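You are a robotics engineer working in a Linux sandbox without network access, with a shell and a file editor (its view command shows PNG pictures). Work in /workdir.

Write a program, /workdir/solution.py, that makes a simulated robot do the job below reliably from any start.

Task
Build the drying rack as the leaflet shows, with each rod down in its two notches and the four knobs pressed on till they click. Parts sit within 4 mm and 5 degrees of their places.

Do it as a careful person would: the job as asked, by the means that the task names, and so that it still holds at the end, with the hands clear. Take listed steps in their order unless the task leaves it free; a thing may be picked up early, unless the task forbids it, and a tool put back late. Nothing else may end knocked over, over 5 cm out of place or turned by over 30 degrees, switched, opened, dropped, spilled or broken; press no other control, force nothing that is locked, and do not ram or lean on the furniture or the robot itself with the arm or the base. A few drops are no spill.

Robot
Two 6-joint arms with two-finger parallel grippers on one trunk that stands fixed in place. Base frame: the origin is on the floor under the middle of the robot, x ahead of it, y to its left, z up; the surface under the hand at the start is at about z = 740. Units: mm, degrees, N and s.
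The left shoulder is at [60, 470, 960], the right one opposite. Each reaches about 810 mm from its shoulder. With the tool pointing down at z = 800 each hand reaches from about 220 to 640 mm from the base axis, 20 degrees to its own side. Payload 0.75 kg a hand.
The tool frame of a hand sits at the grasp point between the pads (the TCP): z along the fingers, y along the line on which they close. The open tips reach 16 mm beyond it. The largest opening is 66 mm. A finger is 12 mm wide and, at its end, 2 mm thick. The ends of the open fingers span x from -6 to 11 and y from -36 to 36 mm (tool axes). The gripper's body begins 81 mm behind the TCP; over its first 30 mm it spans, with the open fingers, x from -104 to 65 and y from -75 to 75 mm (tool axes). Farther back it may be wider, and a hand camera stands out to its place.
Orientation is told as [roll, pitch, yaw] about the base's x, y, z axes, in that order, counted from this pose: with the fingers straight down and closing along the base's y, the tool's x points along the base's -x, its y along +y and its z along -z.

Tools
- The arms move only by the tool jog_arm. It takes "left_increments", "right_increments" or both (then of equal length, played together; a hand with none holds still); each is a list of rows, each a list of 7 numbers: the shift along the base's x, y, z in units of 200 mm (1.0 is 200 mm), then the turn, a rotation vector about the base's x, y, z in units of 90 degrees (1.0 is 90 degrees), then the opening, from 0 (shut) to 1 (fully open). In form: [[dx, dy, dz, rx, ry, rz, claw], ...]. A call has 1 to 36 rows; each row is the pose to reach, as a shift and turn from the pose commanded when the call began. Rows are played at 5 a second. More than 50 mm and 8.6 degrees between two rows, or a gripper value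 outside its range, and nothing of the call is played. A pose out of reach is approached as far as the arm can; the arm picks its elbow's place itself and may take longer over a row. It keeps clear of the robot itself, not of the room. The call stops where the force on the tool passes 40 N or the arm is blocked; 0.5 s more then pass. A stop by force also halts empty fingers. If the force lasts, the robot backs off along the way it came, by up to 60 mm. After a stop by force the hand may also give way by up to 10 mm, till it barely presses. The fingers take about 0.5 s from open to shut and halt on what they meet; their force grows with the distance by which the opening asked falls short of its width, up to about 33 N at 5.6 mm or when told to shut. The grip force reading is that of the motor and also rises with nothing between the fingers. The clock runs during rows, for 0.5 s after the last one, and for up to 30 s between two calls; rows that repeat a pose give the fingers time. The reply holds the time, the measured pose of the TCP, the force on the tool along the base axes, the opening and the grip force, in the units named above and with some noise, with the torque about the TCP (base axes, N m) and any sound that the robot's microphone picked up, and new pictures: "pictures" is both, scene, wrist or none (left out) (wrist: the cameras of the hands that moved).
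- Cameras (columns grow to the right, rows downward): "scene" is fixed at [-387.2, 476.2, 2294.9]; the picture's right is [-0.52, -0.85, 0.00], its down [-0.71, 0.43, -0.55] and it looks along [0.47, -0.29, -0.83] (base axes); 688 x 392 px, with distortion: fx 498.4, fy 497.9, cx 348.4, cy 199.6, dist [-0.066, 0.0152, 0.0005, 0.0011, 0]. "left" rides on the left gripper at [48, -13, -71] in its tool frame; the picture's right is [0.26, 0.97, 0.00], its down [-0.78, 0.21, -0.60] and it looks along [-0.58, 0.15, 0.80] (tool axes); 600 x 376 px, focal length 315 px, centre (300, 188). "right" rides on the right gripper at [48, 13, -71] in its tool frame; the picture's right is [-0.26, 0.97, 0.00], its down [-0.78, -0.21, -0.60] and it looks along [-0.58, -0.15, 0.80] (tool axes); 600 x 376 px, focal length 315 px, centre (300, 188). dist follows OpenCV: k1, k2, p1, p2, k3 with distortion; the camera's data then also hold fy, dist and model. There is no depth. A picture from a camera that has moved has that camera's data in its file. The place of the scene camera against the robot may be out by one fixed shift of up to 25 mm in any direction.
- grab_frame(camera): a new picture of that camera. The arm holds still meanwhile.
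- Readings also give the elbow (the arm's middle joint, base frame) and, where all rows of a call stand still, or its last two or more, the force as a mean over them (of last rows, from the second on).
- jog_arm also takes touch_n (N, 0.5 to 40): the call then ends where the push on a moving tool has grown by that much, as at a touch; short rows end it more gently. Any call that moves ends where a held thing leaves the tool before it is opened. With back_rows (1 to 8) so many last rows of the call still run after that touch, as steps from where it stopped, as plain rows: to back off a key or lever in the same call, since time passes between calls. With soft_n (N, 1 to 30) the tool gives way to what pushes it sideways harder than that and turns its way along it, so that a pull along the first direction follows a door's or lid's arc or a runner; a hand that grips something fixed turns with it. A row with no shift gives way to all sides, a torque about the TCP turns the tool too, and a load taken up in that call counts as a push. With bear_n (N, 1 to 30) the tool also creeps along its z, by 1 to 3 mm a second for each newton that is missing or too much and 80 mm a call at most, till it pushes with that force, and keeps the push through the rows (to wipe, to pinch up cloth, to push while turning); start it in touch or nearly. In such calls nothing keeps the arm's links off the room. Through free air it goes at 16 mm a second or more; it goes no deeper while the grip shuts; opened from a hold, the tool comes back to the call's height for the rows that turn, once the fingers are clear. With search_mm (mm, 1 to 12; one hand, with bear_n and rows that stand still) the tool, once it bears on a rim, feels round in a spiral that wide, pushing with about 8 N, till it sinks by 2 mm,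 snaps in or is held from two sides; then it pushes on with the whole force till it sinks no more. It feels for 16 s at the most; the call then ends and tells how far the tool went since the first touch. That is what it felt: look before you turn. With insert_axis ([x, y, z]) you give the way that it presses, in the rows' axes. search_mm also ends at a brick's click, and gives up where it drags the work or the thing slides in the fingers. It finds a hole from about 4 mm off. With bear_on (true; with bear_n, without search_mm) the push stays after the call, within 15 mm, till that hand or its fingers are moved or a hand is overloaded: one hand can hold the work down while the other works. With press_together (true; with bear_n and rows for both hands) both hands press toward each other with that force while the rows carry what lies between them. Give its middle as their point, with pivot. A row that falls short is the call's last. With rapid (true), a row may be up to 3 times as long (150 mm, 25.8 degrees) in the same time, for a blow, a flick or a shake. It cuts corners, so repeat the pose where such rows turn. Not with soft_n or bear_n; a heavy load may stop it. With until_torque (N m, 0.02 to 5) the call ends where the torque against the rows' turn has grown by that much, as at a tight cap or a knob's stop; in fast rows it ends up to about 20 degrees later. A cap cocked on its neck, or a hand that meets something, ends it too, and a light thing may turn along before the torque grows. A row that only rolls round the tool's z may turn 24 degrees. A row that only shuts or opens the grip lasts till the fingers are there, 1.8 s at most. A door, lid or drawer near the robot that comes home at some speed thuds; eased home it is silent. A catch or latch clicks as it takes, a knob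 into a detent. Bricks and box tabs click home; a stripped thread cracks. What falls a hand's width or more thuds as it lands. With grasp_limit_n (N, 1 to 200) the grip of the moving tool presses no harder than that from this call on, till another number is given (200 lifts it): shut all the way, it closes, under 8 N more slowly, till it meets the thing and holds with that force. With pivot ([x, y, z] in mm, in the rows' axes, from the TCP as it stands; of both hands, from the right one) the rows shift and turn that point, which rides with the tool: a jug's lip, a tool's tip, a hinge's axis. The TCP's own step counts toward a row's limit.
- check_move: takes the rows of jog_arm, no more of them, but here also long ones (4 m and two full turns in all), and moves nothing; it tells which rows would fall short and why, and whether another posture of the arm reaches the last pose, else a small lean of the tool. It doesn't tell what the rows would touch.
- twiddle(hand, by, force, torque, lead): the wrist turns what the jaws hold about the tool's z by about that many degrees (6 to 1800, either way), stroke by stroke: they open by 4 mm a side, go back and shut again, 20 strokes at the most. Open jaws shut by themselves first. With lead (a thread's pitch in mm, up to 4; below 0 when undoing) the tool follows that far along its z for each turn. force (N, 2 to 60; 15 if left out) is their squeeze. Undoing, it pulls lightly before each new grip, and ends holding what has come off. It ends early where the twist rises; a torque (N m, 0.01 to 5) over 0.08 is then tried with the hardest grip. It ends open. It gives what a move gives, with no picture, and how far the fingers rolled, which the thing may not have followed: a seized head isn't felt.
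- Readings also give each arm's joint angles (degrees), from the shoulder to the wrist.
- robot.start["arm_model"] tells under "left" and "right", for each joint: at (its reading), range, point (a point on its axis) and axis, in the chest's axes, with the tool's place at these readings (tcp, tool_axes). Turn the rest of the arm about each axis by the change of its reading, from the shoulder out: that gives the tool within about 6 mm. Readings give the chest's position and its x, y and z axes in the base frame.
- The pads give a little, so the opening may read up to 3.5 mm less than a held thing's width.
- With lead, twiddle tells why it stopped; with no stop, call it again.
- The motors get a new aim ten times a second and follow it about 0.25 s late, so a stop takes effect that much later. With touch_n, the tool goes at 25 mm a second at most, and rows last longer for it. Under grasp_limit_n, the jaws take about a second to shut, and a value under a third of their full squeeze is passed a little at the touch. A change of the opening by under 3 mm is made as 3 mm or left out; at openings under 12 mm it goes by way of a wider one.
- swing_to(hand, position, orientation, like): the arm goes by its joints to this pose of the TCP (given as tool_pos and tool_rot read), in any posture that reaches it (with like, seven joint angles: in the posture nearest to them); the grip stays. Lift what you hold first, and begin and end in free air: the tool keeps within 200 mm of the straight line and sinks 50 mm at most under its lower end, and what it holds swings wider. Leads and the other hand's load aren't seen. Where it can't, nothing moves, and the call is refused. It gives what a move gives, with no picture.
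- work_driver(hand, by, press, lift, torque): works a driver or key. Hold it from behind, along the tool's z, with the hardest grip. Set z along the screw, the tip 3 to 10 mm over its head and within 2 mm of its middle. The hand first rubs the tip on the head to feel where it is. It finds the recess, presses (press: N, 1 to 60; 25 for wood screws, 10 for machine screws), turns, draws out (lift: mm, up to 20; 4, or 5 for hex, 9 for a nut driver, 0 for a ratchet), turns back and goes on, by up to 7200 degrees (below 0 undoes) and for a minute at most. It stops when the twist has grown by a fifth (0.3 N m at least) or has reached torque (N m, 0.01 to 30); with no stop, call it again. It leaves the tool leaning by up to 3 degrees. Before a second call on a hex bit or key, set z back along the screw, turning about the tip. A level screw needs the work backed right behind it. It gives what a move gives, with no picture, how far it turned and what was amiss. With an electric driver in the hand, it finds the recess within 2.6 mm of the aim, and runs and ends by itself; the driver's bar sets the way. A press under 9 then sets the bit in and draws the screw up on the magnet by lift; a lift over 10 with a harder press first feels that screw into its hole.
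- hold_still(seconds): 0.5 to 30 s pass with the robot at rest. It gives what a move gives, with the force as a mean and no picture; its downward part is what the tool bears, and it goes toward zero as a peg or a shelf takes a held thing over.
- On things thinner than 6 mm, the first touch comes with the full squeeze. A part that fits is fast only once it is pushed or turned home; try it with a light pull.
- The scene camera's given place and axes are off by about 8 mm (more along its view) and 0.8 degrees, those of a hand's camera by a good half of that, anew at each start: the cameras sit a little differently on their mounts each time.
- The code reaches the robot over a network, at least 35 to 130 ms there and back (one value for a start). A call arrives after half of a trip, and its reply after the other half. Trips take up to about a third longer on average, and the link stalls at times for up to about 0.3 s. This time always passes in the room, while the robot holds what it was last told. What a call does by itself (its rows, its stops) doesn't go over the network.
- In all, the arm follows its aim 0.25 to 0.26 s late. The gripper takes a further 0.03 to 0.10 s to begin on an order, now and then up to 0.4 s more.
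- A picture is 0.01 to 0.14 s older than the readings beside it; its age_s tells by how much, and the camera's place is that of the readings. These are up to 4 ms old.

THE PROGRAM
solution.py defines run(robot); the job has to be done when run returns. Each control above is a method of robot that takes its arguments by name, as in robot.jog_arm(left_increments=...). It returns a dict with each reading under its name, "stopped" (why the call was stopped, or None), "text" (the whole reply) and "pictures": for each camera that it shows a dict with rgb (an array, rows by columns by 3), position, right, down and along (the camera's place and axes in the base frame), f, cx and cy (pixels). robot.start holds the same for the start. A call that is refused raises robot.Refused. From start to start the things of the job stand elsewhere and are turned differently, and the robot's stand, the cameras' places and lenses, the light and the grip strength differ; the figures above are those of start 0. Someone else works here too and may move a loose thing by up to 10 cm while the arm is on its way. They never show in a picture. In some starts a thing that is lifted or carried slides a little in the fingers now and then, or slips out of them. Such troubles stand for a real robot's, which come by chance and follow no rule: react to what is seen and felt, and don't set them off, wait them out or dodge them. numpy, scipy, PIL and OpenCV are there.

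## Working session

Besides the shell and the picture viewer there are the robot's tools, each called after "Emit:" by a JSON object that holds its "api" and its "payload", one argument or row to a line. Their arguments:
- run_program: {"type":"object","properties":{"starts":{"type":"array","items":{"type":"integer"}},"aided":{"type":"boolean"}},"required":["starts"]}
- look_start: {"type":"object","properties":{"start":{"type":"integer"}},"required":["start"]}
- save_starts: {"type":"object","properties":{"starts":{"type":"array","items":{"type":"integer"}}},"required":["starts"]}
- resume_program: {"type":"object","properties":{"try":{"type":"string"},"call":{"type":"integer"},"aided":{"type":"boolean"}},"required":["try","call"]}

Start 0 reads:
time_s: 0.0
left_tool_pos: [355.1, 220.8, 1075.4]
left_tool_rot: [0.4, 0.7, -0.1]
left_contact_force: [-0.8, -0.5, 0.0]
left_wrist_torque: [0.03, 0.0, -0.01]
left_finger_gap: 66.0
left_grip_force: 0.0
left_joint angles: [40.1, 5.8, 0.0, 79.8, 0.2, 95.2, 40.0]
left_elbow: [128.9, 411.9, 1252.2]
right_tool_pos: [338.3, -98.2, 1000.7]
right_tool_rot: [-0.7, 0.4, 0.2]
right_contact_force: [-0.7, -0.1, -0.3]
right_wrist_torque: [-0.03, -0.04, 0.01]
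right_finger_gap: 66.0
right_grip_force: 0.0
right_joint angles: [53.2, 22.0, 0.0, 70.9, -0.1, 87.8, 53.0]
right_elbow: [160.2, -336.1, 1216.1]
chest position: [0.1, -0.0, 959.9]
chest axes: [[1.0, 0.0, 0.0], [0.0, 1.0, 0.0], [0.0, 0.0, 1.0]]
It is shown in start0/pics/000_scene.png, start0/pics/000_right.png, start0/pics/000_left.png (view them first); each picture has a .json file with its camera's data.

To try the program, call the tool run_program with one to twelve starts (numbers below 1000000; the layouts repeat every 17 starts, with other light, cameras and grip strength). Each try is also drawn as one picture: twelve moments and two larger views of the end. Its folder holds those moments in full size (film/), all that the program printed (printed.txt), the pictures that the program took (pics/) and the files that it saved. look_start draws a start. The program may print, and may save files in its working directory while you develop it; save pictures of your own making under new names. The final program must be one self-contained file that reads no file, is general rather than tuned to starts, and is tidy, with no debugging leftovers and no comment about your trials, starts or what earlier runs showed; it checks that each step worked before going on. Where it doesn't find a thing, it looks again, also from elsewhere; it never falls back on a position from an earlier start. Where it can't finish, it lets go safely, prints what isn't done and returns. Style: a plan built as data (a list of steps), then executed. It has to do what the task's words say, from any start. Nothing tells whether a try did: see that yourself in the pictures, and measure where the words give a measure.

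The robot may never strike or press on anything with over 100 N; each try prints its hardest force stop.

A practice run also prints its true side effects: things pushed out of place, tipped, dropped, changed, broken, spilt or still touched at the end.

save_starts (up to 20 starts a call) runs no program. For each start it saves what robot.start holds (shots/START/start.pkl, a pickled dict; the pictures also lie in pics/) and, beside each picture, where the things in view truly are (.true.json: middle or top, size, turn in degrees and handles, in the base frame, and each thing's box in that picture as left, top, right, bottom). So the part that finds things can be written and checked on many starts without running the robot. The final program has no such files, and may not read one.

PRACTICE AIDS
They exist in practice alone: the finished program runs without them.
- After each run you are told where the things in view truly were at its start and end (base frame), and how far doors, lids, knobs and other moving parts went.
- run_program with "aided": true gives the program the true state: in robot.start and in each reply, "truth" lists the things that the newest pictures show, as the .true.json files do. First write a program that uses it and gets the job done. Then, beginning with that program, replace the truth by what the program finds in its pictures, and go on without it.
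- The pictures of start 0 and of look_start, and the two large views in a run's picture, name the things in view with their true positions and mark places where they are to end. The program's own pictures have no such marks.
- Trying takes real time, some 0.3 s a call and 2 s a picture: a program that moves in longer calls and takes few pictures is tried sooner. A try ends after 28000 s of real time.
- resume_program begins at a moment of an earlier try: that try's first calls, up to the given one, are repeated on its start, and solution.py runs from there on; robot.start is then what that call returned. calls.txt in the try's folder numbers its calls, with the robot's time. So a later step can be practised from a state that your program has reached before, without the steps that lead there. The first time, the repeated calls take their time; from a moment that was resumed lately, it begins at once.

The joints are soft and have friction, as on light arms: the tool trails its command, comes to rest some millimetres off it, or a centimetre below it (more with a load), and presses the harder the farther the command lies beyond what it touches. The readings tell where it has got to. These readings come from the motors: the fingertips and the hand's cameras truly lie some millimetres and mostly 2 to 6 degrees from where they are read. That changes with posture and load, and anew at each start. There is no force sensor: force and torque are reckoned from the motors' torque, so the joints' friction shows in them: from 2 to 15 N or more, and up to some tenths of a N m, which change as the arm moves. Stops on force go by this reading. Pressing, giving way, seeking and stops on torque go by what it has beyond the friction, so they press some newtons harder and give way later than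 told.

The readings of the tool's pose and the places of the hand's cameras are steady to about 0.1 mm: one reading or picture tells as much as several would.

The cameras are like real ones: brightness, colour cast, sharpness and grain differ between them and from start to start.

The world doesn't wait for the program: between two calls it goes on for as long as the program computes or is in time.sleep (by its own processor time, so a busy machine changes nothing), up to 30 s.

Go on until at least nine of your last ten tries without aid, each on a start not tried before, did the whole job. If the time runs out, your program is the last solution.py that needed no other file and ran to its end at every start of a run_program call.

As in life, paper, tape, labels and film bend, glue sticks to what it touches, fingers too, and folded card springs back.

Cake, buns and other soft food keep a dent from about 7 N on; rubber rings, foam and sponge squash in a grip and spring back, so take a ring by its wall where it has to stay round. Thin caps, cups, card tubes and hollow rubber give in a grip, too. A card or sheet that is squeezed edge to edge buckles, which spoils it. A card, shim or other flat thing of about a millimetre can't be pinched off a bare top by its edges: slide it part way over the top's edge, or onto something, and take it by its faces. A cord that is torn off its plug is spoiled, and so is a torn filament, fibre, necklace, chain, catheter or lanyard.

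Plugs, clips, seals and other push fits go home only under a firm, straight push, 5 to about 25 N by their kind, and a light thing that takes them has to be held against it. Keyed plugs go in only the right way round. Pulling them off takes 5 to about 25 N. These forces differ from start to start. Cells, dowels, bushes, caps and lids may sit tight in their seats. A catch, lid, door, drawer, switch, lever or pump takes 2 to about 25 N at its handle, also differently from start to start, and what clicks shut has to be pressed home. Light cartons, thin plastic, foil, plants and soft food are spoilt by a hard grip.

```bash
cd /workdir; ls -laR . | head -50; cat start0/pics/*.json; nproc; free -g; python3 -c "import sys, cv2, scipy, numpy; print(sys.version, cv2.__version__, scipy.__version__, numpy.__version__)"
```

```text
.:
total 16
drwxr-xr-x  4 agent agent 4096 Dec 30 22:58 .
drwxr-xr-x 22 root  root  4096 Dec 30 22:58 ..
drwxr-xr-x  2 agent agent 4096 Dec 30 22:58 pics
drwxr-xr-x  3 agent agent 4096 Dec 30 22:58 start0

./pics:
total 8
drwxr-xr-x 2 agent agent 4096 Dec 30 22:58 .
drwxr-xr-x 4 agent agent 4096 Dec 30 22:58 ..

./start0:
total 12
drwxr-xr-x 3 agent agent 4096 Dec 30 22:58 .
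drwxr-xr-x 4 agent agent 4096 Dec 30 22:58 ..
drwxr-xr-x 2 agent agent 4096 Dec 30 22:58 pics

./start0/pics:
total 1100
drwxr-xr-x 2 agent agent   4096 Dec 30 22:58 .
drwxr-xr-x 3 agent agent   4096 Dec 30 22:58 ..
-rw-r--r-- 1 agent agent    194 Jan  1  1970 000_left.json
-rw-r--r-- 1 agent agent 324799 Jan  1  1970 000_left.png
-rw-r--r-- 1 agent agent    198 Jan  1  1970 000_right.json
-rw-r--r-- 1 agent agent 365602 Jan  1  1970 000_right.png
-rw-r--r-- 1 agent agent    275 Jan  1  1970 000_scene.json
-rw-r--r-- 1 agent agent 406228 Jan  1  1970 000_scene.png
{"position": [307.4, 208.6, 1146.7], "right": [-0.2535, 0.9673, 0.0106], "down": [0.783, 0.1987, 0.5894], "along": [0.568, 0.1577, -0.8078], "f": 315.3, "cx": 300.0, "cy": 188.0, "age_s": 0.043}{"position": [290.9, -85.5, 1072.3], "right": [0.2531, 0.9674, -0.0124], "down": [0.7796, -0.1964, 0.5946], "along": [0.5728, -0.1602, -0.8039], "f": 315.3, "cx": 300.0, "cy": 188.0, "age_s": 0.051}{"position": [-387.2, 476.2, 2294.9], "right": [-0.5188, -0.8549, 0.0], "down": [-0.7126, 0.4325, -0.5524], "along": [0.4723, -0.2866, -0.8336], "f": 498.4, "cx": 348.4, "cy": 199.6, "fy": 497.9, "dist": [-0.066, 0.0152, 0.0005, 0.0011, 0], "model": "radial", "age_s": 0.041}2
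               total        used        free      shared  buff/cache   available
Mem:               3           0           3           0           0           3
Swap:              0           0           0
3.13.15 (main, Aug  5 2026, 12:25:43) [GCC 15.3.0] 4.12.0 1.16.1 2.3.5
```

View /workdir/start0/pics/000_scene.png

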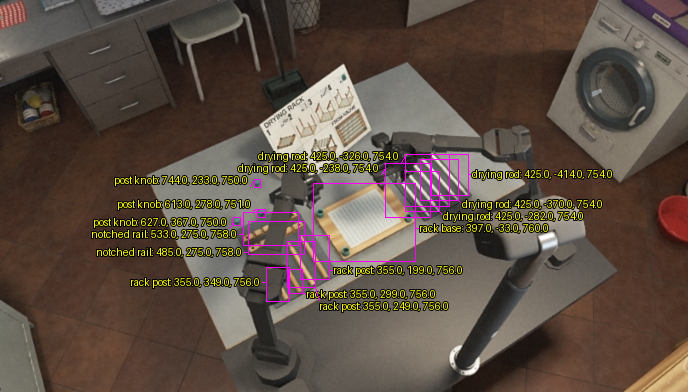

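View /workdir/start0/pics/000_right.png

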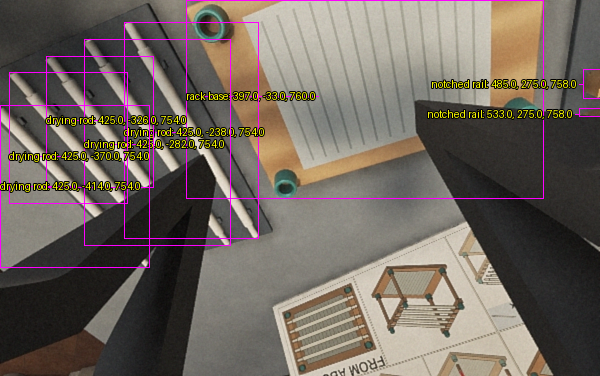

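View /workdir/start0/pics/000_left.png

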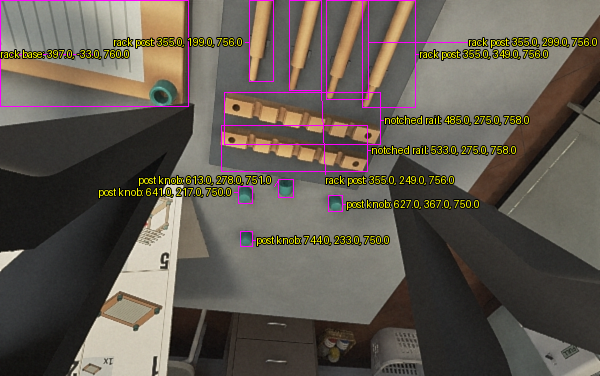

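Emit:
{"api": "save_starts", "payload": {
  "starts": [0,1,2,3,4,5,6,7,8,9,10,11,12,13,14,15,16]
}}

```text
shots/0: start.pkl, pics/000_scene.true.json, pics/000_right.true.json, pics/000_left.true.json
shots/1: start.pkl, pics/000_scene.true.json, pics/000_right.true.json, pics/000_left.true.json
shots/2: start.pkl, pics/000_scene.true.json, pics/000_right.true.json, pics/000_left.true.json
shots/3: start.pkl, pics/000_scene.true.json, pics/000_right.true.json, pics/000_left.true.json
shots/4: start.pkl, pics/000_scene.true.json, pics/000_right.true.json, pics/000_left.true.json
shots/5: start.pkl, pics/000_scene.true.json, pics/000_right.true.json, pics/000_left.true.json
shots/6: start.pkl, pics/000_scene.true.json, pics/000_right.true.json, pics/000_left.true.json
shots/7: start.pkl, pics/000_scene.true.json, pics/000_right.true.json, pics/000_left.true.json
shots/8: start.pkl, pics/000_scene.true.json, pics/000_right.true.json, pics/000_left.true.json
shots/9: start.pkl, pics/000_scene.true.json, pics/000_right.true.json, pics/000_left.true.json
shots/10: start.pkl, pics/000_scene.true.json, pics/000_right.true.json, pics/000_left.true.json
shots/11: start.pkl, pics/000_scene.true.json, pics/000_right.true.json, pics/000_left.true.json
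shots/12: start.pkl, pics/000_scene.true.json, pics/000_right.true.json, pics/000_left.true.json
shots/13: start.pkl, pics/000_scene.true.json, pics/000_right.true.json, pics/000_left.true.json
shots/14: start.pkl, pics/000_scene.true.json, pics/000_right.true.json, pics/000_left.true.json
shots/15: start.pkl, pics/000_scene.true.json, pics/000_right.true.json, pics/000_left.true.json
shots/16: start.pkl, pics/000_scene.true.json, pics/000_right.true.json, pics/000_left.true.json
```

Emit:
{"api": "look_start", "payload": {
  "start": 1
}}

```text
time_s: 0.0
left_tool_pos: [378.0, 336.9, 1080.9]
left_tool_rot: [0.3, 0.8, -0.1]
left_contact_force: [-0.6, -0.7, -0.4]
left_wrist_torque: [-0.02, -0.02, -0.01]
left_finger_gap: 66.0
left_grip_force: 0.0
left_joint angles: [22.7, -2.2, 0.0, 88.7, 0.1, 94.4, 22.6]
left_elbow: [104.0, 451.1, 1261.9]
right_tool_pos: [351.6, -32.5, 1020.5]
right_tool_rot: [-0.9, 0.5, 0.3]
right_contact_force: [0.1, -0.6, -0.2]
right_wrist_torque: [0.0, 0.01, 0.01]
right_finger_gap: 66.0
right_grip_force: 0.0
right_joint angles: [56.4, 39.6, 0.0, 37.6, -0.1, 103.9, 56.0]
right_elbow: [191.0, -273.1, 1153.0]
chest position: [0.0, -0.1, 960.0]
chest axes: [[1.0, -0.0002, 0.0], [0.0002, 1.0, 0.0], [0.0, 0.0, 1.0]]
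pictures: runs/002_start1/pics/000_scene.png, runs/002_start1/pics/000_right.png, runs/002_start1/pics/000_left.png
```

```bash
cd /workdir; ls -R shots/0 runs; cat shots/0/pics/000_scene.true.json; echo; python3 -c "
import pickle
s=pickle.load(open('shots/0/start.pkl','rb'))
for k,v in s.items():
    if k=='pictures':
        for c,p in v.items(): print(c,{a:(b.shape if a=='rgb' else b) for a,b in p.items()})
    else: print(k,repr(v))
"
```

```text
runs:
002_start1

runs/002_start1:
pics

runs/002_start1/pics:
000_left.json
000_left.png
000_right.json
000_right.png
000_scene.json
000_scene.png

shots/0:
pics
start.pkl

shots/0/pics:
000_left.json
000_left.png
000_left.true.json
000_right.json
000_right.png
000_right.true.json
000_scene.json
000_scene.png
000_scene.true.json
{"time_s": 0.0, "things": [{"name": "rack base", "centre": [397.0, -33.0, 760.0], "size": [300.0, 216.0, 40.0], "yaw": -90.0, "tilt": 0, "foot_top_z": [740.0, 780.0], "box": [313, 183, 415, 261]}, {"name": "rack post", "centre": [355.0, 349.0, 756.0], "size": [16.0, 16.0, 190.0], "yaw": -90.0, "tilt": 90, "foot_top_z": [747.0, 765.0], "box": [266, 267, 289, 301]}, {"name": "rack post", "centre": [355.0, 299.0, 756.0], "size": [16.0, 16.0, 190.0], "yaw": -90.0, "tilt": 90, "foot_top_z": [747.0, 765.0], "box": [288, 269, 302, 293]}, {"name": "rack post", "centre": [355.0, 249.0, 756.0], "size": [16.0, 16.0, 190.0], "yaw": -90.0, "tilt": 90, "foot_top_z": [747.0, 765.0], "box": [287, 241, 315, 287]}, {"name": "rack post", "centre": [355.0, 199.0, 756.0], "size": [16.0, 16.0, 190.0], "yaw": -90.0, "tilt": 90, "foot_top_z": [747.0, 765.0], "box": [300, 235, 329, 279]}, {"name": "notched rail", "centre": [485.0, 275.0, 758.0], "size": [20.0, 208.0, 20.0], "yaw": 0.0, "tilt": 0, "foot_top_z": [748.0, 768.0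], "box": [248, 221, 304, 254]}, {"name": "notched rail", "centre": [533.0, 275.0, 758.0], "size": [20.0, 208.0, 20.0], "yaw": 0.0, "tilt": 0, "foot_top_z": [748.0, 768.0], "box": [243, 212, 298, 245]}, {"name": "drying rod", "centre": [425.0, -238.0, 754.0], "size": [12.0, 12.0, 284.0], "yaw": -90.0, "tilt": 90, "foot_top_z": [747.0, 761.0], "box": [385, 163, 430, 217]}, {"name": "drying rod", "centre": [425.0, -282.0, 754.0], "size": [12.0, 12.0, 284.0], "yaw": -90.0, "tilt": 90, "foot_top_z": [747.0, 761.0], "box": [405, 171, 439, 211]}, {"name": "drying rod", "centre": [425.0, -326.0, 754.0], "size": [12.0, 12.0, 284.0], "yaw": -90.0, "tilt": 90, "foot_top_z": [747.0, 761.0], "box": [405, 154, 449, 206]}, {"name": "drying rod", "centre": [425.0, -370.0, 754.0], "size": [12.0, 12.0, 284.0], "yaw": -90.0, "tilt": 90, "foot_top_z": [747.0, 761.0], "box": [420, 159, 458, 200]}, {"name": "drying rod", "centre": [425.0, -414.0, 754.0], "size": [12.0, 12.0, 284.0], "yaw": -90.0, "tilt": 90, "foot_top_z": [747.0, 761.0], "box": [431, 154, 468, 195]}, {"name": "post knob", "centre": [627.0, 367.0, 750.0], "size": [22.0, 22.0, 21.0], "yaw": -128.0, "tilt": 0, "foot_top_z": [740.0, 761.0], "box": [233, 217, 240, 225]}, {"name": "post knob", "centre": [613.0, 278.0, 751.0], "size": [22.0, 22.0, 21.0], "yaw": -77.0, "tilt": 88, "foot_top_z": [736.0, 766.0], "box": [257, 209, 265, 217]}, {"name": "post knob", "centre": [744.0, 233.0, 750.0], "size": [22.0, 22.0, 21.0], "yaw": -59.0, "tilt": 0, "foot_top_z": [740.0, 761.0], "box": [254, 179, 260, 187]}, {"name": "post knob", "centre": [641.0, 217.0, 750.0], "size": [22.0, 22.0, 21.0], "yaw": 175.0, "tilt": 0, "foot_top_z": [740.0, 761.0]}]}
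stopped None
text 'time_s: 0.0\nleft_tool_pos: [355.1, 220.8, 1075.4]\nleft_tool_rot: [0.4, 0.7, -0.1]\nleft_contact_force: [-0.8, -0.5, 0.0]\nleft_wrist_torque: [0.03, 0.0, -0.01]\nleft_finger_gap: 66.0\nleft_grip_force: 0.0\nleft_joint angles: [40.1, 5.8, 0.0, 79.8, 0.2, 95.2, 40.0]\nleft_elbow: [128.9, 411.9, 1252.2]\nright_tool_pos: [338.3, -98.2, 1000.7]\nright_tool_rot: [-0.7, 0.4, 0.2]\nright_contact_force: [-0.7, -0.1, -0.3]\nright_wrist_torque: [-0.03, -0.04, 0.01]\nright_finger_gap: 66.0\nright_grip_force: 0.0\nright_joint angles: [53.2, 22.0, 0.0, 70.9, -0.1, 87.8, 53.0]\nright_elbow: [160.2, -336.1, 1216.1]\nchest position: [0.1, -0.0, 959.9]\nchest axes: [[1.0, 0.0, 0.0], [0.0, 1.0, 0.0], [0.0, 0.0, 1.0]]'
time_s 0.0
left_tool_pos [355.1, 220.8, 1075.4]
left_tool_rot [0.4, 0.7, -0.1]
left_contact_force [-0.8, -0.5, 0.0]
left_wrist_torque [0.03, 0.0, -0.01]
left_finger_gap 66.0
left_grip_force 0.0
left_joint angles [40.1, 5.8, 0.0, 79.8, 0.2, 95.2, 40.0]
left_elbow [128.9, 411.9, 1252.2]
right_tool_pos [338.3, -98.2, 1000.7]
right_tool_rot [-0.7, 0.4, 0.2]
right_contact_force [-0.7, -0.1, -0.3]
right_wrist_torque [-0.03, -0.04, 0.01]
right_finger_gap 66.0
right_grip_force 0.0
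right_joint angles [53.2, 22.0, 0.0, 70.9, -0.1, 87.8, 53.0]
right_elbow [160.2, -336.1, 1216.1]
chest position [0.1, -0.0, 959.9]
chest axes [[1.0, 0.0, 0.0], [0.0, 1.0, 0.0], [0.0, 0.0, 1.0]]
scene {'position': array([-387.2,  476.2, 2294.9]), 'right': array([-0.5188, -0.8549,  0.    ]), 'down': array([-0.7126,  0.4325, -0.5524]), 'along': array([ 0.4723, -0.2866, -0.8336]), 'f': 498.4, 'cx': 348.4, 'cy': 199.6, 'fy': 497.9, 'dist': array([-0.066 ,  0.0152,  0.0005,  0.0011,  0.    ]), 'model': 'radial', 'age_s': 0.041, 'rgb': (392, 688, 3)}
right {'position': array([ 290.9,  -85.5, 1072.3]), 'right': array([ 0.2531,  0.9674, -0.0124]), 'down': array([ 0.7796, -0.1964,  0.5946]), 'along': array([ 0.5728, -0.1602, -0.8039]), 'f': 315.3, 'cx': 300.0, 'cy': 188.0, 'age_s': 0.051, 'rgb': (376, 600, 3)}
left {'position': array([ 307.4,  208.6, 1146.7]), 'right': array([-0.2535,  0.9673,  0.0106]), 'down': array([0.783 , 0.1987, 0.5894]), 'along': array([ 0.568 ,  0.1577, -0.8078]), 'f': 315.3, 'cx': 300.0, 'cy': 188.0, 'age_s': 0.043, 'rgb': (376, 600, 3)}
arm_model {'left': {'at': [40.1, 5.84, 0.01, 79.8, 0.16, 95.17, 39.97], 'range': [[-175.0, 175.0], [-104.0, 70.0], [0.0, 0.0], [2.0, 178.0], [-175.0, 175.0], [-105.0, 126.0], [-175.0, 175.0]], 'point': [[60.0, 470.0, -48.0], [60.0, 470.0, 0.0], [60.0, 470.0, 0.0], [128.7, 412.2, 292.4], [281.2, 283.7, 307.6], [357.5, 219.5, 315.2], [356.1, 220.2, 210.4]], 'axis': [[0.0, 0.0, -1.0], [0.6442, 0.7649, 0.0], [0.0, 0.0, 0.0], [0.6442, 0.7649, 0.0], [-0.7627, 0.6423, -0.076], [0.6443, 0.7647, -0.0028], [0.0127, -0.007, 0.9999]], 'slides': [False, False, False, False, False, False, False], 'tcp': [355.0, 220.9, 115.4], 'tool_axes': [[-0.9999, 0.0017, 0.0119], [0.0018, 1.0, 0.007], [-0.0119, 0.007, -0.9999]]}, 'right': {'at': [53.23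, 22.02, 0.01, 70.93, -0.09, 87.85, 52.96], 'range': [[-175.0, 175.0], [-104.0, 70.0], [0.0, 0.0], [2.0, 178.0], [-175.0, 175.0], [-105.0, 126.0], [-175.0, 175.0]], 'point': [[60.0, -470.0, -48.1], [60.0, -470.0, 0.0], [60.0, -470.0, 0.0], [160.4, -335.7, 255.8], [280.0, -175.7, 245.5], [339.7, -95.7, 240.3], [339.0, -97.0, 135.6]], 'axis': [[0.0, 0.0, 1.0], [-0.801, 0.5987, 0.0], [0.0, 0.0, 0.0], [-0.801, 0.5987, 0.0], [0.5979, 0.7999, -0.0515], [-0.8011, 0.5986, -0.0016], [-0.0071, -0.0121, -0.9999]], 'slides': [False, False, False, False, False, False, False], 'tcp': [338.4, -98.1, 40.6], 'tool_axes': [[-1.0, -0.0038, 0.0063], [-0.0039, 0.9999, -0.0121], [-0.0063, -0.0121, -0.9999]]}}
```

```bash
cd /workdir; python3 -c "
import pickle,cv2,numpy as np
ims=[]
for i in range(17):
    s=pickle.load(open(f'shots/{i}/start.pkl','rb'))
    im=s['pictures']['scene']['rgb'][:,:,::-1].copy()
    cv2.putText(im,str(i),(10,30),0,1,(0,255,255),2)
    ims.append(im)
    print(i,im.shape,s['pictures']['scene']['position'])
ims.append(ims[0]*0)
for k in range(3):
    cv2.imwrite(f'pics/sc{k}.png',np.vstack([np.hstack(ims[6*k+2*j:6*k+2*j+2]) for j in range(3)]))
"
```

```text
0 (392, 688, 3) [-387.2  476.2 2294.9]
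1 (392, 688, 3) [  86.5  902.  1790. ]
2 (392, 688, 3) [ 232.1  762.6 1367.2]
3 (392, 688, 3) [  45.    -3.  2133.9]
4 (392, 688, 3) [ 105.8 -785.9 1395.3]
5 (392, 688, 3) [ 218.   756.2 1897.4]
6 (392, 688, 3) [ -19.5  681.2 1881.6]
7 (392, 688, 3) [ 373.8  625.3 1569.3]
8 (392, 688, 3) [  21.5 -823.2 1811.2]
9 (392, 688, 3) [ -38.9 -805.8 1828.9]
10 (392, 688, 3) [  45.   716.5 1936.4]
11 (392, 688, 3) [ -98.  -496.8 1507.4]
12 (392, 688, 3) [-1.000e+00 -8.511e+02  2.302e+03]
13 (392, 688, 3) [-215.6  457.6 1939.9]
14 (392, 688, 3) [  33.5  610.5 1972.9]
15 (392, 688, 3) [ 395.2 -807.6 1587.5]
16 (392, 688, 3) [ 180.9 -898.8 1777.7]
```

View /workdir/pics/sc0.png

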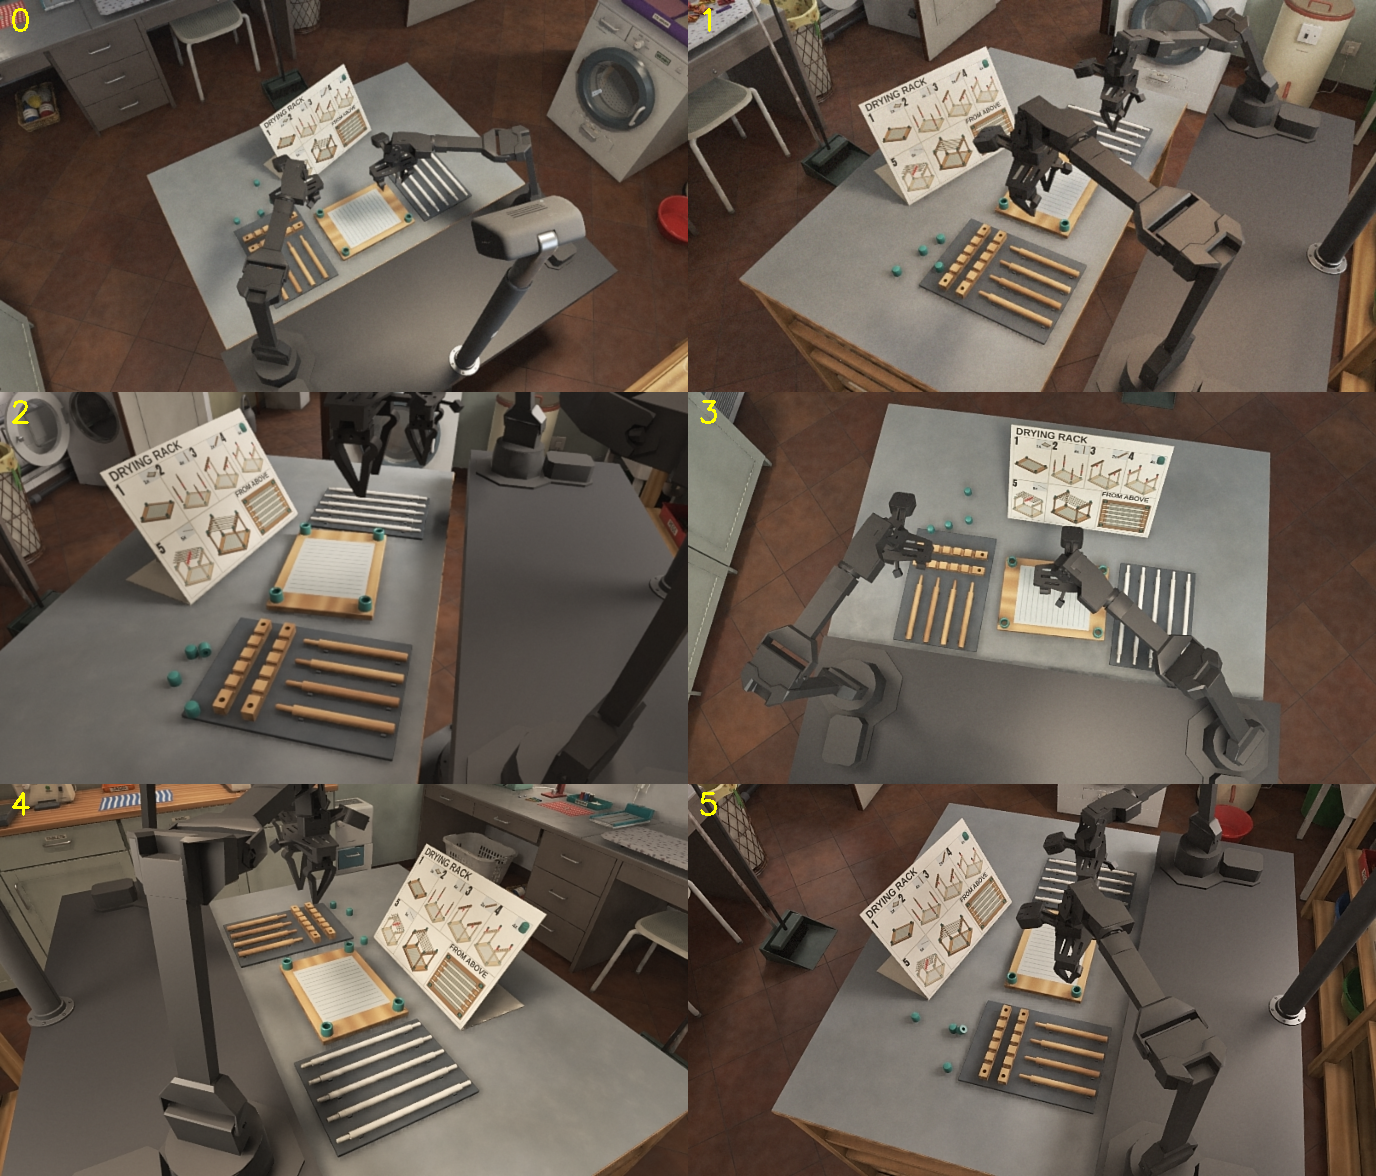

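View /workdir/pics/sc1.png

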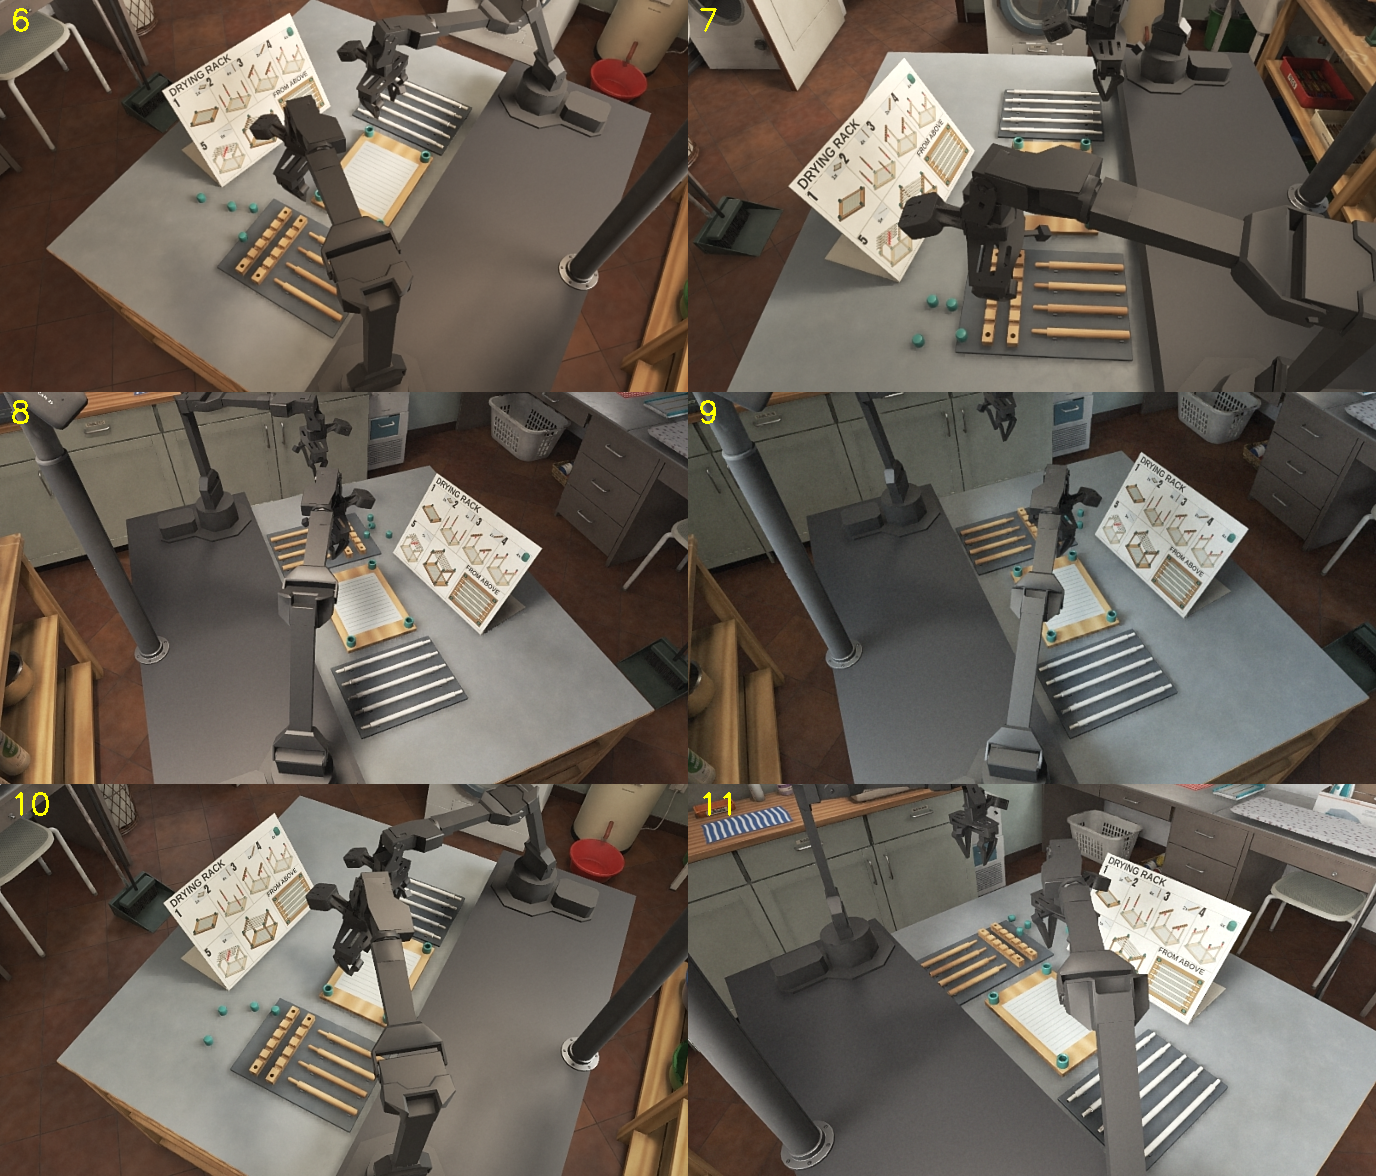

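View /workdir/pics/sc2.png

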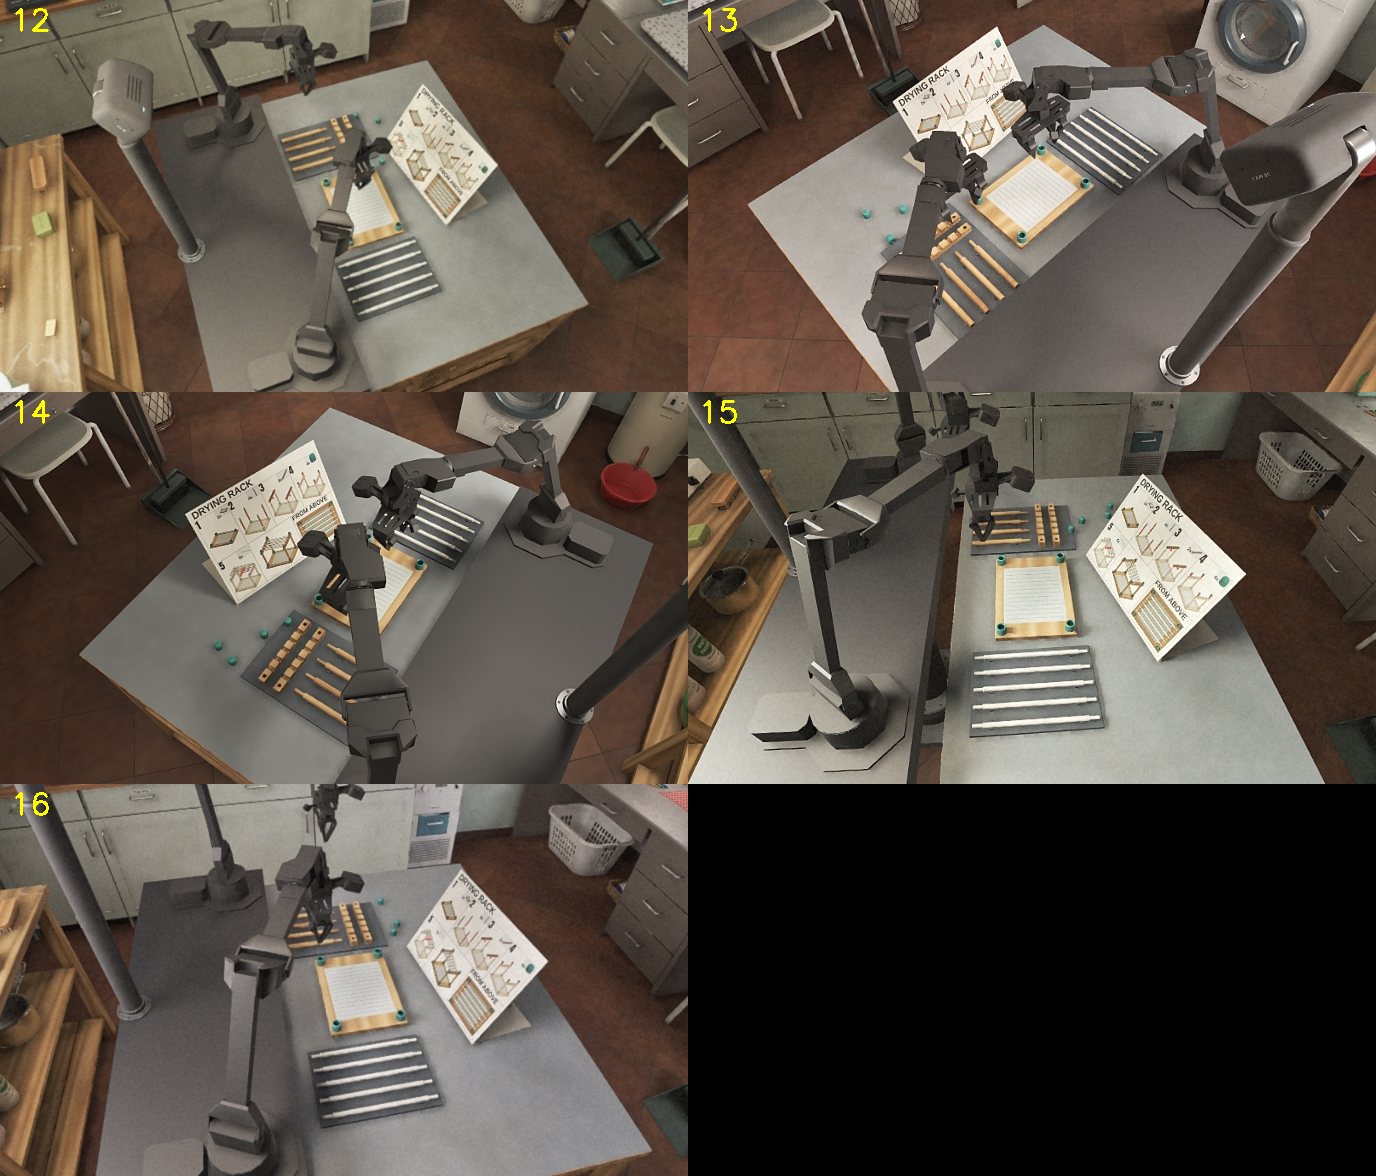

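```bash
cd /workdir; python3 -c "
import json,pickle
for i in range(17):
    d={}
    for c in ['scene','left','right']:
        for t in json.load(open(f'shots/{i}/pics/000_{c}.true.json'))['things']:
            d[(t['name'],tuple(t['centre']))]=t
    s=pickle.load(open(f'shots/{i}/start.pkl','rb'))
    print('==',i,s['left_tool_pos'],s['right_tool_pos'],s['chest position'])
    names=sorted(set(k[0] for k in d))
    for n in names:
        ts=[t for k,t in sorted(d.items()) if k[0]==n]
        print('  ',n,set(tuple(t['size']) for t in ts),' '.join('(%d,%d,%d|%d,%d)'%(*t['centre'],t['yaw'],t['tilt']) for t in ts))
"
```

```text
== 0 [355.1, 220.8, 1075.4] [338.3, -98.2, 1000.7] [0.1, -0.0, 959.9]
   drying rod {(12.0, 12.0, 284.0)} (425,-414,754|-90,90) (425,-370,754|-90,90) (425,-326,754|-90,90) (425,-282,754|-90,90) (425,-238,754|-90,90)
   notched rail {(20.0, 208.0, 20.0)} (485,275,758|0,0) (533,275,758|0,0)
   post knob {(22.0, 22.0, 21.0)} (613,278,751|-77,88) (627,367,750|-128,0) (641,217,750|175,0) (744,233,750|-59,0)
   rack base {(300.0, 216.0, 40.0)} (397,-33,760|-90,0)
   rack post {(16.0, 16.0, 190.0)} (355,199,756|-90,90) (355,249,756|-90,90) (355,299,756|-90,90) (355,349,756|-90,90)
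== 1 [378.0, 336.9, 1080.9] [351.6, -32.5, 1020.5] [0.0, -0.1, 960.0]
   drying rod {(12.0, 12.0, 284.0)} (475,-364,754|-90,90) (475,-320,754|-90,90) (475,-276,754|-90,90) (475,-232,754|-90,90) (475,-188,754|-90,90)
   notched rail {(20.0, 208.0, 20.0)} (535,325,758|0,0) (583,325,758|0,0)
   post knob {(22.0, 22.0, 21.0)} (624,384,758|-23,0) (676,303,750|98,0) (695,356,750|106,0) (716,438,750|127,0)
   rack base {(300.0, 216.0, 40.0)} (495,4,760|-89,0)
   rack post {(16.0, 16.0, 190.0)} (405,249,756|-90,90) (405,299,756|-90,90) (405,349,756|-90,90) (405,399,756|-90,90)
== 2 [329.2, 258.6, 1121.7] [285.5, -43.1, 1037.8] [-0.1, 0.0, 960.1]
   drying rod {(12.0, 12.0, 284.0)} (425,-414,754|-90,90) (425,-370,754|-90,90) (425,-326,754|-90,90) (425,-282,754|-90,90) (425,-238,754|-90,90)
   notched rail {(20.0, 208.0, 20.0)} (485,275,758|0,0) (533,275,758|0,0)
   post knob {(22.0, 22.0, 21.0)} (577,386,758|-91,0) (623,255,751|-143,90) (642,330,750|-70,0) (643,266,750|39,0)
   rack base {(300.0, 216.0, 40.0)} (458,-38,760|-86,0)
   rack post {(16.0, 16.0, 190.0)} (355,199,756|-90,90) (355,249,756|-90,90) (355,299,756|-90,90) (355,349,756|-90,90)
== 3 [345.1, 350.5, 1064.6] [351.7, -17.3, 998.6] [-0.0, -0.2, 960.2]
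   drying rod {(12.0, 12.0, 284.0)} (375,-364,754|-90,90) (375,-320,754|-90,90) (375,-276,754|-90,90) (375,-232,754|-90,90) (375,-188,754|-90,90)
   notched rail {(20.0, 208.0, 20.0)} (435,325,758|0,0) (483,325,758|0,0)
   post knob {(22.0, 22.0, 21.0)} (543,402,758|-16,0) (566,354,750|152,0) (590,298,750|-117,0) (682,318,750|39,0)
   rack base {(300.0, 216.0, 40.0)} (390,12,760|-88,0)
   rack post {(16.0, 16.0, 190.0)} (305,249,756|-90,90) (305,299,756|-90,90) (305,349,756|-90,90) (305,399,756|-90,90)
== 4 [400.2, 224.9, 1001.0] [322.7, -142.8, 1060.2] [-0.1, 0.0, 959.9]
   drying rod {(12.0, 12.0, 284.0)} (375,-464,754|-90,90) (375,-420,754|-90,90) (375,-376,754|-90,90) (375,-332,754|-90,90) (375,-288,754|-90,90)
   notched rail {(20.0, 208.0, 20.0)} (435,225,758|0,0) (483,225,758|0,0)
   post knob {(22.0, 22.0, 21.0)} (562,73,750|148,0) (568,310,750|-101,0) (597,244,750|138,0) (697,152,750|172,0)
   rack base {(300.0, 216.0, 40.0)} (406,-96,760|-90,0)
   rack post {(16.0, 16.0, 190.0)} (305,149,756|-90,90) (305,199,756|-90,90) (305,249,756|-90,90) (305,299,756|-90,90)
== 5 [308.4, 173.1, 1074.9] [327.5, -130.6, 1001.1] [0.1, 0.0, 959.9]
   drying rod {(12.0, 12.0, 284.0)} (375,-464,754|-90,90) (375,-420,754|-90,90) (375,-376,754|-90,90) (375,-332,754|-90,90) (375,-288,754|-90,90)
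   notched rail {(20.0, 208.0, 20.0)} (435,225,758|0,0) (483,225,758|0,0)
   post knob {(22.0, 22.0, 21.0)} (580,321,750|-16,0) (581,215,753|-108,141) (605,213,750|25,0) (715,206,750|123,0)
   rack base {(300.0, 216.0, 40.0)} (407,-97,760|-90,0)
   rack post {(16.0, 16.0, 190.0)} (305,149,756|-90,90) (305,199,756|-90,90) (305,249,756|-90,90) (305,299,756|-90,90)
== 6 [348.3, 230.1, 1053.8] [347.4, -58.3, 1020.5] [0.1, 0.1, 960.0]
   drying rod {(12.0, 12.0, 284.0)} (375,-414,754|-90,90) (375,-370,754|-90,90) (375,-326,754|-90,90) (375,-282,754|-90,90) (375,-238,754|-90,90)
   notched rail {(20.0, 208.0, 20.0)} (435,275,758|0,0) (483,275,758|0,0)
   post knob {(22.0, 22.0, 21.0)} (536,297,758|-138,0) (571,210,750|-177,0) (624,236,750|-77,0) (712,258,750|173,0)
   rack base {(300.0, 216.0, 40.0)} (346,-36,760|-90,0)
   rack post {(16.0, 16.0, 190.0)} (305,199,756|-90,90) (305,249,756|-90,90) (305,299,756|-90,90) (305,349,756|-90,90)
== 7 [438.4, 338.0, 1044.0] [282.9, -57.4, 1077.9] [0.0, -0.0, 960.0]
   drying rod {(12.0, 12.0, 284.0)} (375,-464,754|-90,90) (375,-420,754|-90,90) (375,-376,754|-90,90) (375,-332,754|-90,90) (375,-288,754|-90,90)
   notched rail {(20.0, 208.0, 20.0)} (435,225,758|0,0) (483,225,758|0,0)
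   post knob {(22.0, 22.0, 21.0)} (535,315,758|-154,0) (566,248,750|6,0) (608,242,750|109,0) (619,327,750|65,0)
   rack base {(300.0, 216.0, 40.0)} (370,-90,760|-89,0)
   rack post {(16.0, 16.0, 190.0)} (305,149,756|-90,90) (305,199,756|-90,90) (305,249,756|-90,90) (305,299,756|-90,90)
== 8 [355.3, 309.5, 1061.5] [287.8, -20.4, 1046.0] [-0.1, 0.1, 960.0]
   drying rod {(12.0, 12.0, 284.0)} (375,-364,754|-90,90) (375,-320,754|-90,90) (375,-276,754|-90,90) (375,-232,754|-90,90) (375,-188,754|-90,90)
   notched rail {(20.0, 208.0, 20.0)} (435,325,758|0,0) (483,325,758|0,0)
   post knob {(22.0, 22.0, 21.0)} (530,300,758|-90,0) (569,344,752|163,119) (584,392,750|-159,0) (607,280,750|147,0)
   rack base {(300.0, 216.0, 40.0)} (394,14,760|-90,0)
   rack post {(16.0, 16.0, 190.0)} (305,249,756|-90,90) (305,299,756|-90,90) (305,349,756|-90,90) (305,399,756|-90,90)
== 9 [355.0, 338.5, 1130.1] [352.2, -0.3, 998.3] [0.1, 0.0, 960.1]
   drying rod {(12.0, 12.0, 284.0)} (375,-364,754|-90,90) (375,-320,754|-90,90) (375,-276,754|-90,90) (375,-232,754|-90,90) (375,-188,754|-90,90)
   notched rail {(20.0, 208.0, 20.0)} (435,325,758|0,0) (483,325,758|0,0)
   post knob {(22.0, 22.0, 21.0)} (570,340,750|-127,0) (592,284,750|-29,0) (623,339,750|47,0) (708,377,750|116,0)
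   rack base {(300.0, 216.0, 40.0)} (398,15,760|-92,0)
   rack post {(16.0, 16.0, 190.0)} (305,249,756|-90,90) (305,299,756|-90,90) (305,349,756|-90,90) (305,399,756|-90,90)
== 10 [292.8, 198.5, 1131.0] [345.5, -66.5, 1000.0] [-0.0, 0.1, 960.0]
   drying rod {(12.0, 12.0, 284.0)} (375,-414,754|-90,90) (375,-370,754|-90,90) (375,-326,754|-90,90) (375,-282,754|-90,90) (375,-238,754|-90,90)
   notched rail {(20.0, 208.0, 20.0)} (435,275,758|0,0) (483,275,758|0,0)
   post knob {(22.0, 22.0, 21.0)} (530,200,758|-90,0) (590,213,750|166,0) (640,355,750|-35,0) (660,264,750|-134,0)
   rack base {(300.0, 216.0, 40.0)} (343,-45,760|-90,0)
   rack post {(16.0, 16.0, 190.0)} (305,199,756|-90,90) (305,249,756|-90,90) (305,299,756|-90,90) (305,349,756|-90,90)
== 11 [423.0, 385.4, 1031.7] [352.0, -21.9, 998.7] [0.1, 0.1, 959.9]
   drying rod {(12.0, 12.0, 284.0)} (375,-364,754|-90,90) (375,-320,754|-90,90) (375,-276,754|-90,90) (375,-232,754|-90,90) (375,-188,754|-90,90)
   notched rail {(20.0, 208.0, 20.0)} (435,325,758|0,0) (483,325,758|0,0)
   post board {(240.0, 340.0, 13.0)} (375,325,746|-90,0)
   post knob {(22.0, 22.0, 21.0)} (530,350,758|-90,0) (562,435,751|-102,90) (580,373,750|-64,0)
   rack base {(300.0, 216.0, 40.0)} (377,18,760|-90,0)
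   rack post {(16.0, 16.0, 190.0)} (305,249,756|-90,90) (305,299,756|-90,90) (305,349,756|-90,90) (305,399,756|-90,90)
== 12 [293.9, 297.9, 1127.8] [351.6, -25.0, 999.3] [-0.0, 0.2, 960.1]
   drying rod {(12.0, 12.0, 284.0)} (375,-364,754|-90,90) (375,-320,754|-90,90) (375,-276,754|-90,90) (375,-232,754|-90,90) (375,-188,754|-90,90)
   notched rail {(20.0, 208.0, 20.0)} (435,325,758|0,0) (483,325,758|0,0)
   post knob {(22.0, 22.0, 21.0)} (533,422,758|-87,0) (545,173,750|18,0) (611,372,750|-18,0) (702,343,750|-6,0)
   rack base {(300.0, 216.0, 40.0)} (394,12,760|-91,0)
   rack post {(16.0, 16.0, 190.0)} (305,249,756|-90,90) (305,299,756|-90,90) (305,349,756|-90,90) (305,399,756|-90,90)
== 13 [320.5, 147.4, 1052.4] [335.5, -107.1, 1033.8] [0.2, 0.1, 960.0]
   drying rod {(12.0, 12.0, 284.0)} (370,-340,754|-89,90) (371,-428,754|-89,90) (371,-384,754|-89,90) (372,-516,754|-89,90) (372,-472,754|-89,90)
   notched rail {(20.0, 208.0, 20.0)} (435,175,758|0,0) (483,175,758|0,0)
   post knob {(22.0, 22.0, 21.0)} (559,251,751|88,88) (563,110,751|-92,88) (616,167,750|-48,0) (676,253,750|150,0)
   rack base {(300.0, 216.0, 40.0)} (396,-135,760|-89,0)
   rack post {(16.0, 16.0, 190.0)} (305,99,756|-90,90) (305,149,756|-90,90) (305,199,756|-90,90) (305,249,756|-90,90)
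== 14 [310.9, 167.4, 1102.9] [344.4, -74.3, 1030.2] [-0.1, -0.2, 959.9]
   drying rod {(12.0, 12.0, 284.0)} (375,-464,754|-90,90) (375,-420,754|-90,90) (375,-376,754|-90,90) (375,-332,754|-90,90) (375,-288,754|-90,90)
   notched rail {(20.0, 208.0, 20.0)} (435,225,758|0,0) (483,225,758|0,0)
   post knob {(22.0, 22.0, 21.0)} (530,150,758|-90,0) (566,214,750|23,0) (588,323,750|169,0) (649,310,750|86,0)
   rack base {(300.0, 216.0, 40.0)} (405,-80,760|-90,0)
   rack post {(16.0, 16.0, 190.0)} (305,149,756|-90,90) (305,199,756|-90,90) (305,249,756|-90,90) (305,299,756|-90,90)
== 15 [262.8, 120.4, 1071.6] [332.5, -117.2, 1031.7] [-0.1, -0.0, 959.8]
   drying rod {(12.0, 12.0, 284.0)} (425,-464,754|-90,90) (425,-420,754|-90,90) (425,-376,754|-90,90) (425,-332,754|-90,90) (425,-288,754|-90,90)
   notched rail {(20.0, 208.0, 20.0)} (485,225,758|0,0) (533,225,758|0,0)
   post knob {(22.0, 22.0, 21.0)} (590,194,758|-76,0) (635,248,750|-137,0) (731,270,750|135,0) (750,323,750|9,0)
   rack base {(300.0, 216.0, 40.0)} (444,-84,760|-91,0)
   rack post {(16.0, 16.0, 190.0)} (355,149,756|-90,90) (355,199,756|-90,90) (355,249,756|-90,90) (355,299,756|-90,90)
== 16 [375.5, 370.4, 1079.8] [287.4, -27.4, 1039.7] [0.3, 0.2, 960.1]
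   drying rod {(12.0, 12.0, 284.0)} (375,-364,754|-90,90) (375,-320,754|-90,90) (375,-276,754|-90,90) (375,-232,754|-90,90) (375,-188,754|-90,90)
   notched rail {(20.0, 208.0, 20.0)} (435,325,758|0,0) (483,325,758|0,0)
   post knob {(22.0, 22.0, 21.0)} (578,260,750|-94,0) (579,438,750|-46,0) (603,304,750|144,0) (677,252,750|57,0)
   rack base {(300.0, 216.0, 40.0)} (405,20,760|-90,0)
   rack post {(16.0, 16.0, 190.0)} (305,249,756|-90,90) (305,299,756|-90,90) (305,349,756|-90,90) (305,399,756|-90,90)
```

```bash
cd /workdir; python3 -c "
import pickle,cv2,numpy as np
s=pickle.load(open('shots/2/start.pkl','rb'))
im=s['pictures']['scene']['rgb'][:,:,::-1]
cv2.imwrite('pics/a.png',cv2.resize(im[0:392,80:460],None,fx=3.2,fy=3.2,interpolation=cv2.INTER_CUBIC))
ims=[]
for i in [1,2,7,13]:
    s=pickle.load(open(f'shots/{i}/start.pkl','rb'))
    ims.append(np.hstack([s['pictures'][c]['rgb'][:,:,::-1] for c in ['left','right']]))
cv2.imwrite('pics/b.png',np.vstack(ims))
"
cat > solution.py <<'E'
import numpy as np, pickle
def run(robot):
    print([m for m in dir(robot) if not m.startswith('_')])
    s=robot.start
    print(s.keys())
    print(s.get('truth'))
    r=robot.grab_frame(camera='left')
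    print(r.keys(), r['text'])
    for pos,rot in [([430,-120,1000],[0,-20,0]),([500,-100,950],[0,-20,0])]:
        try:
            r=robot.swing_to(hand='right',position=pos,orientation=rot)
            print(r['text'])
            r=robot.grab_frame(camera='right')
        except robot.Refused as e:
            print('refused',e)
    r=robot.jog_arm(right_increments=[[0,0,0.1,0,0,0,0.5]],pictures='both')
    print(r['text']); print({k:v for k,v in r.items() if k not in('pictures','text')})
    r=robot.check_move(right_increments=[[0,0,0.1,0,0,0,0.5],[3,0,0.1,0,0,0,0.5]])
    print(r)
E
```

```text
(no output)
```

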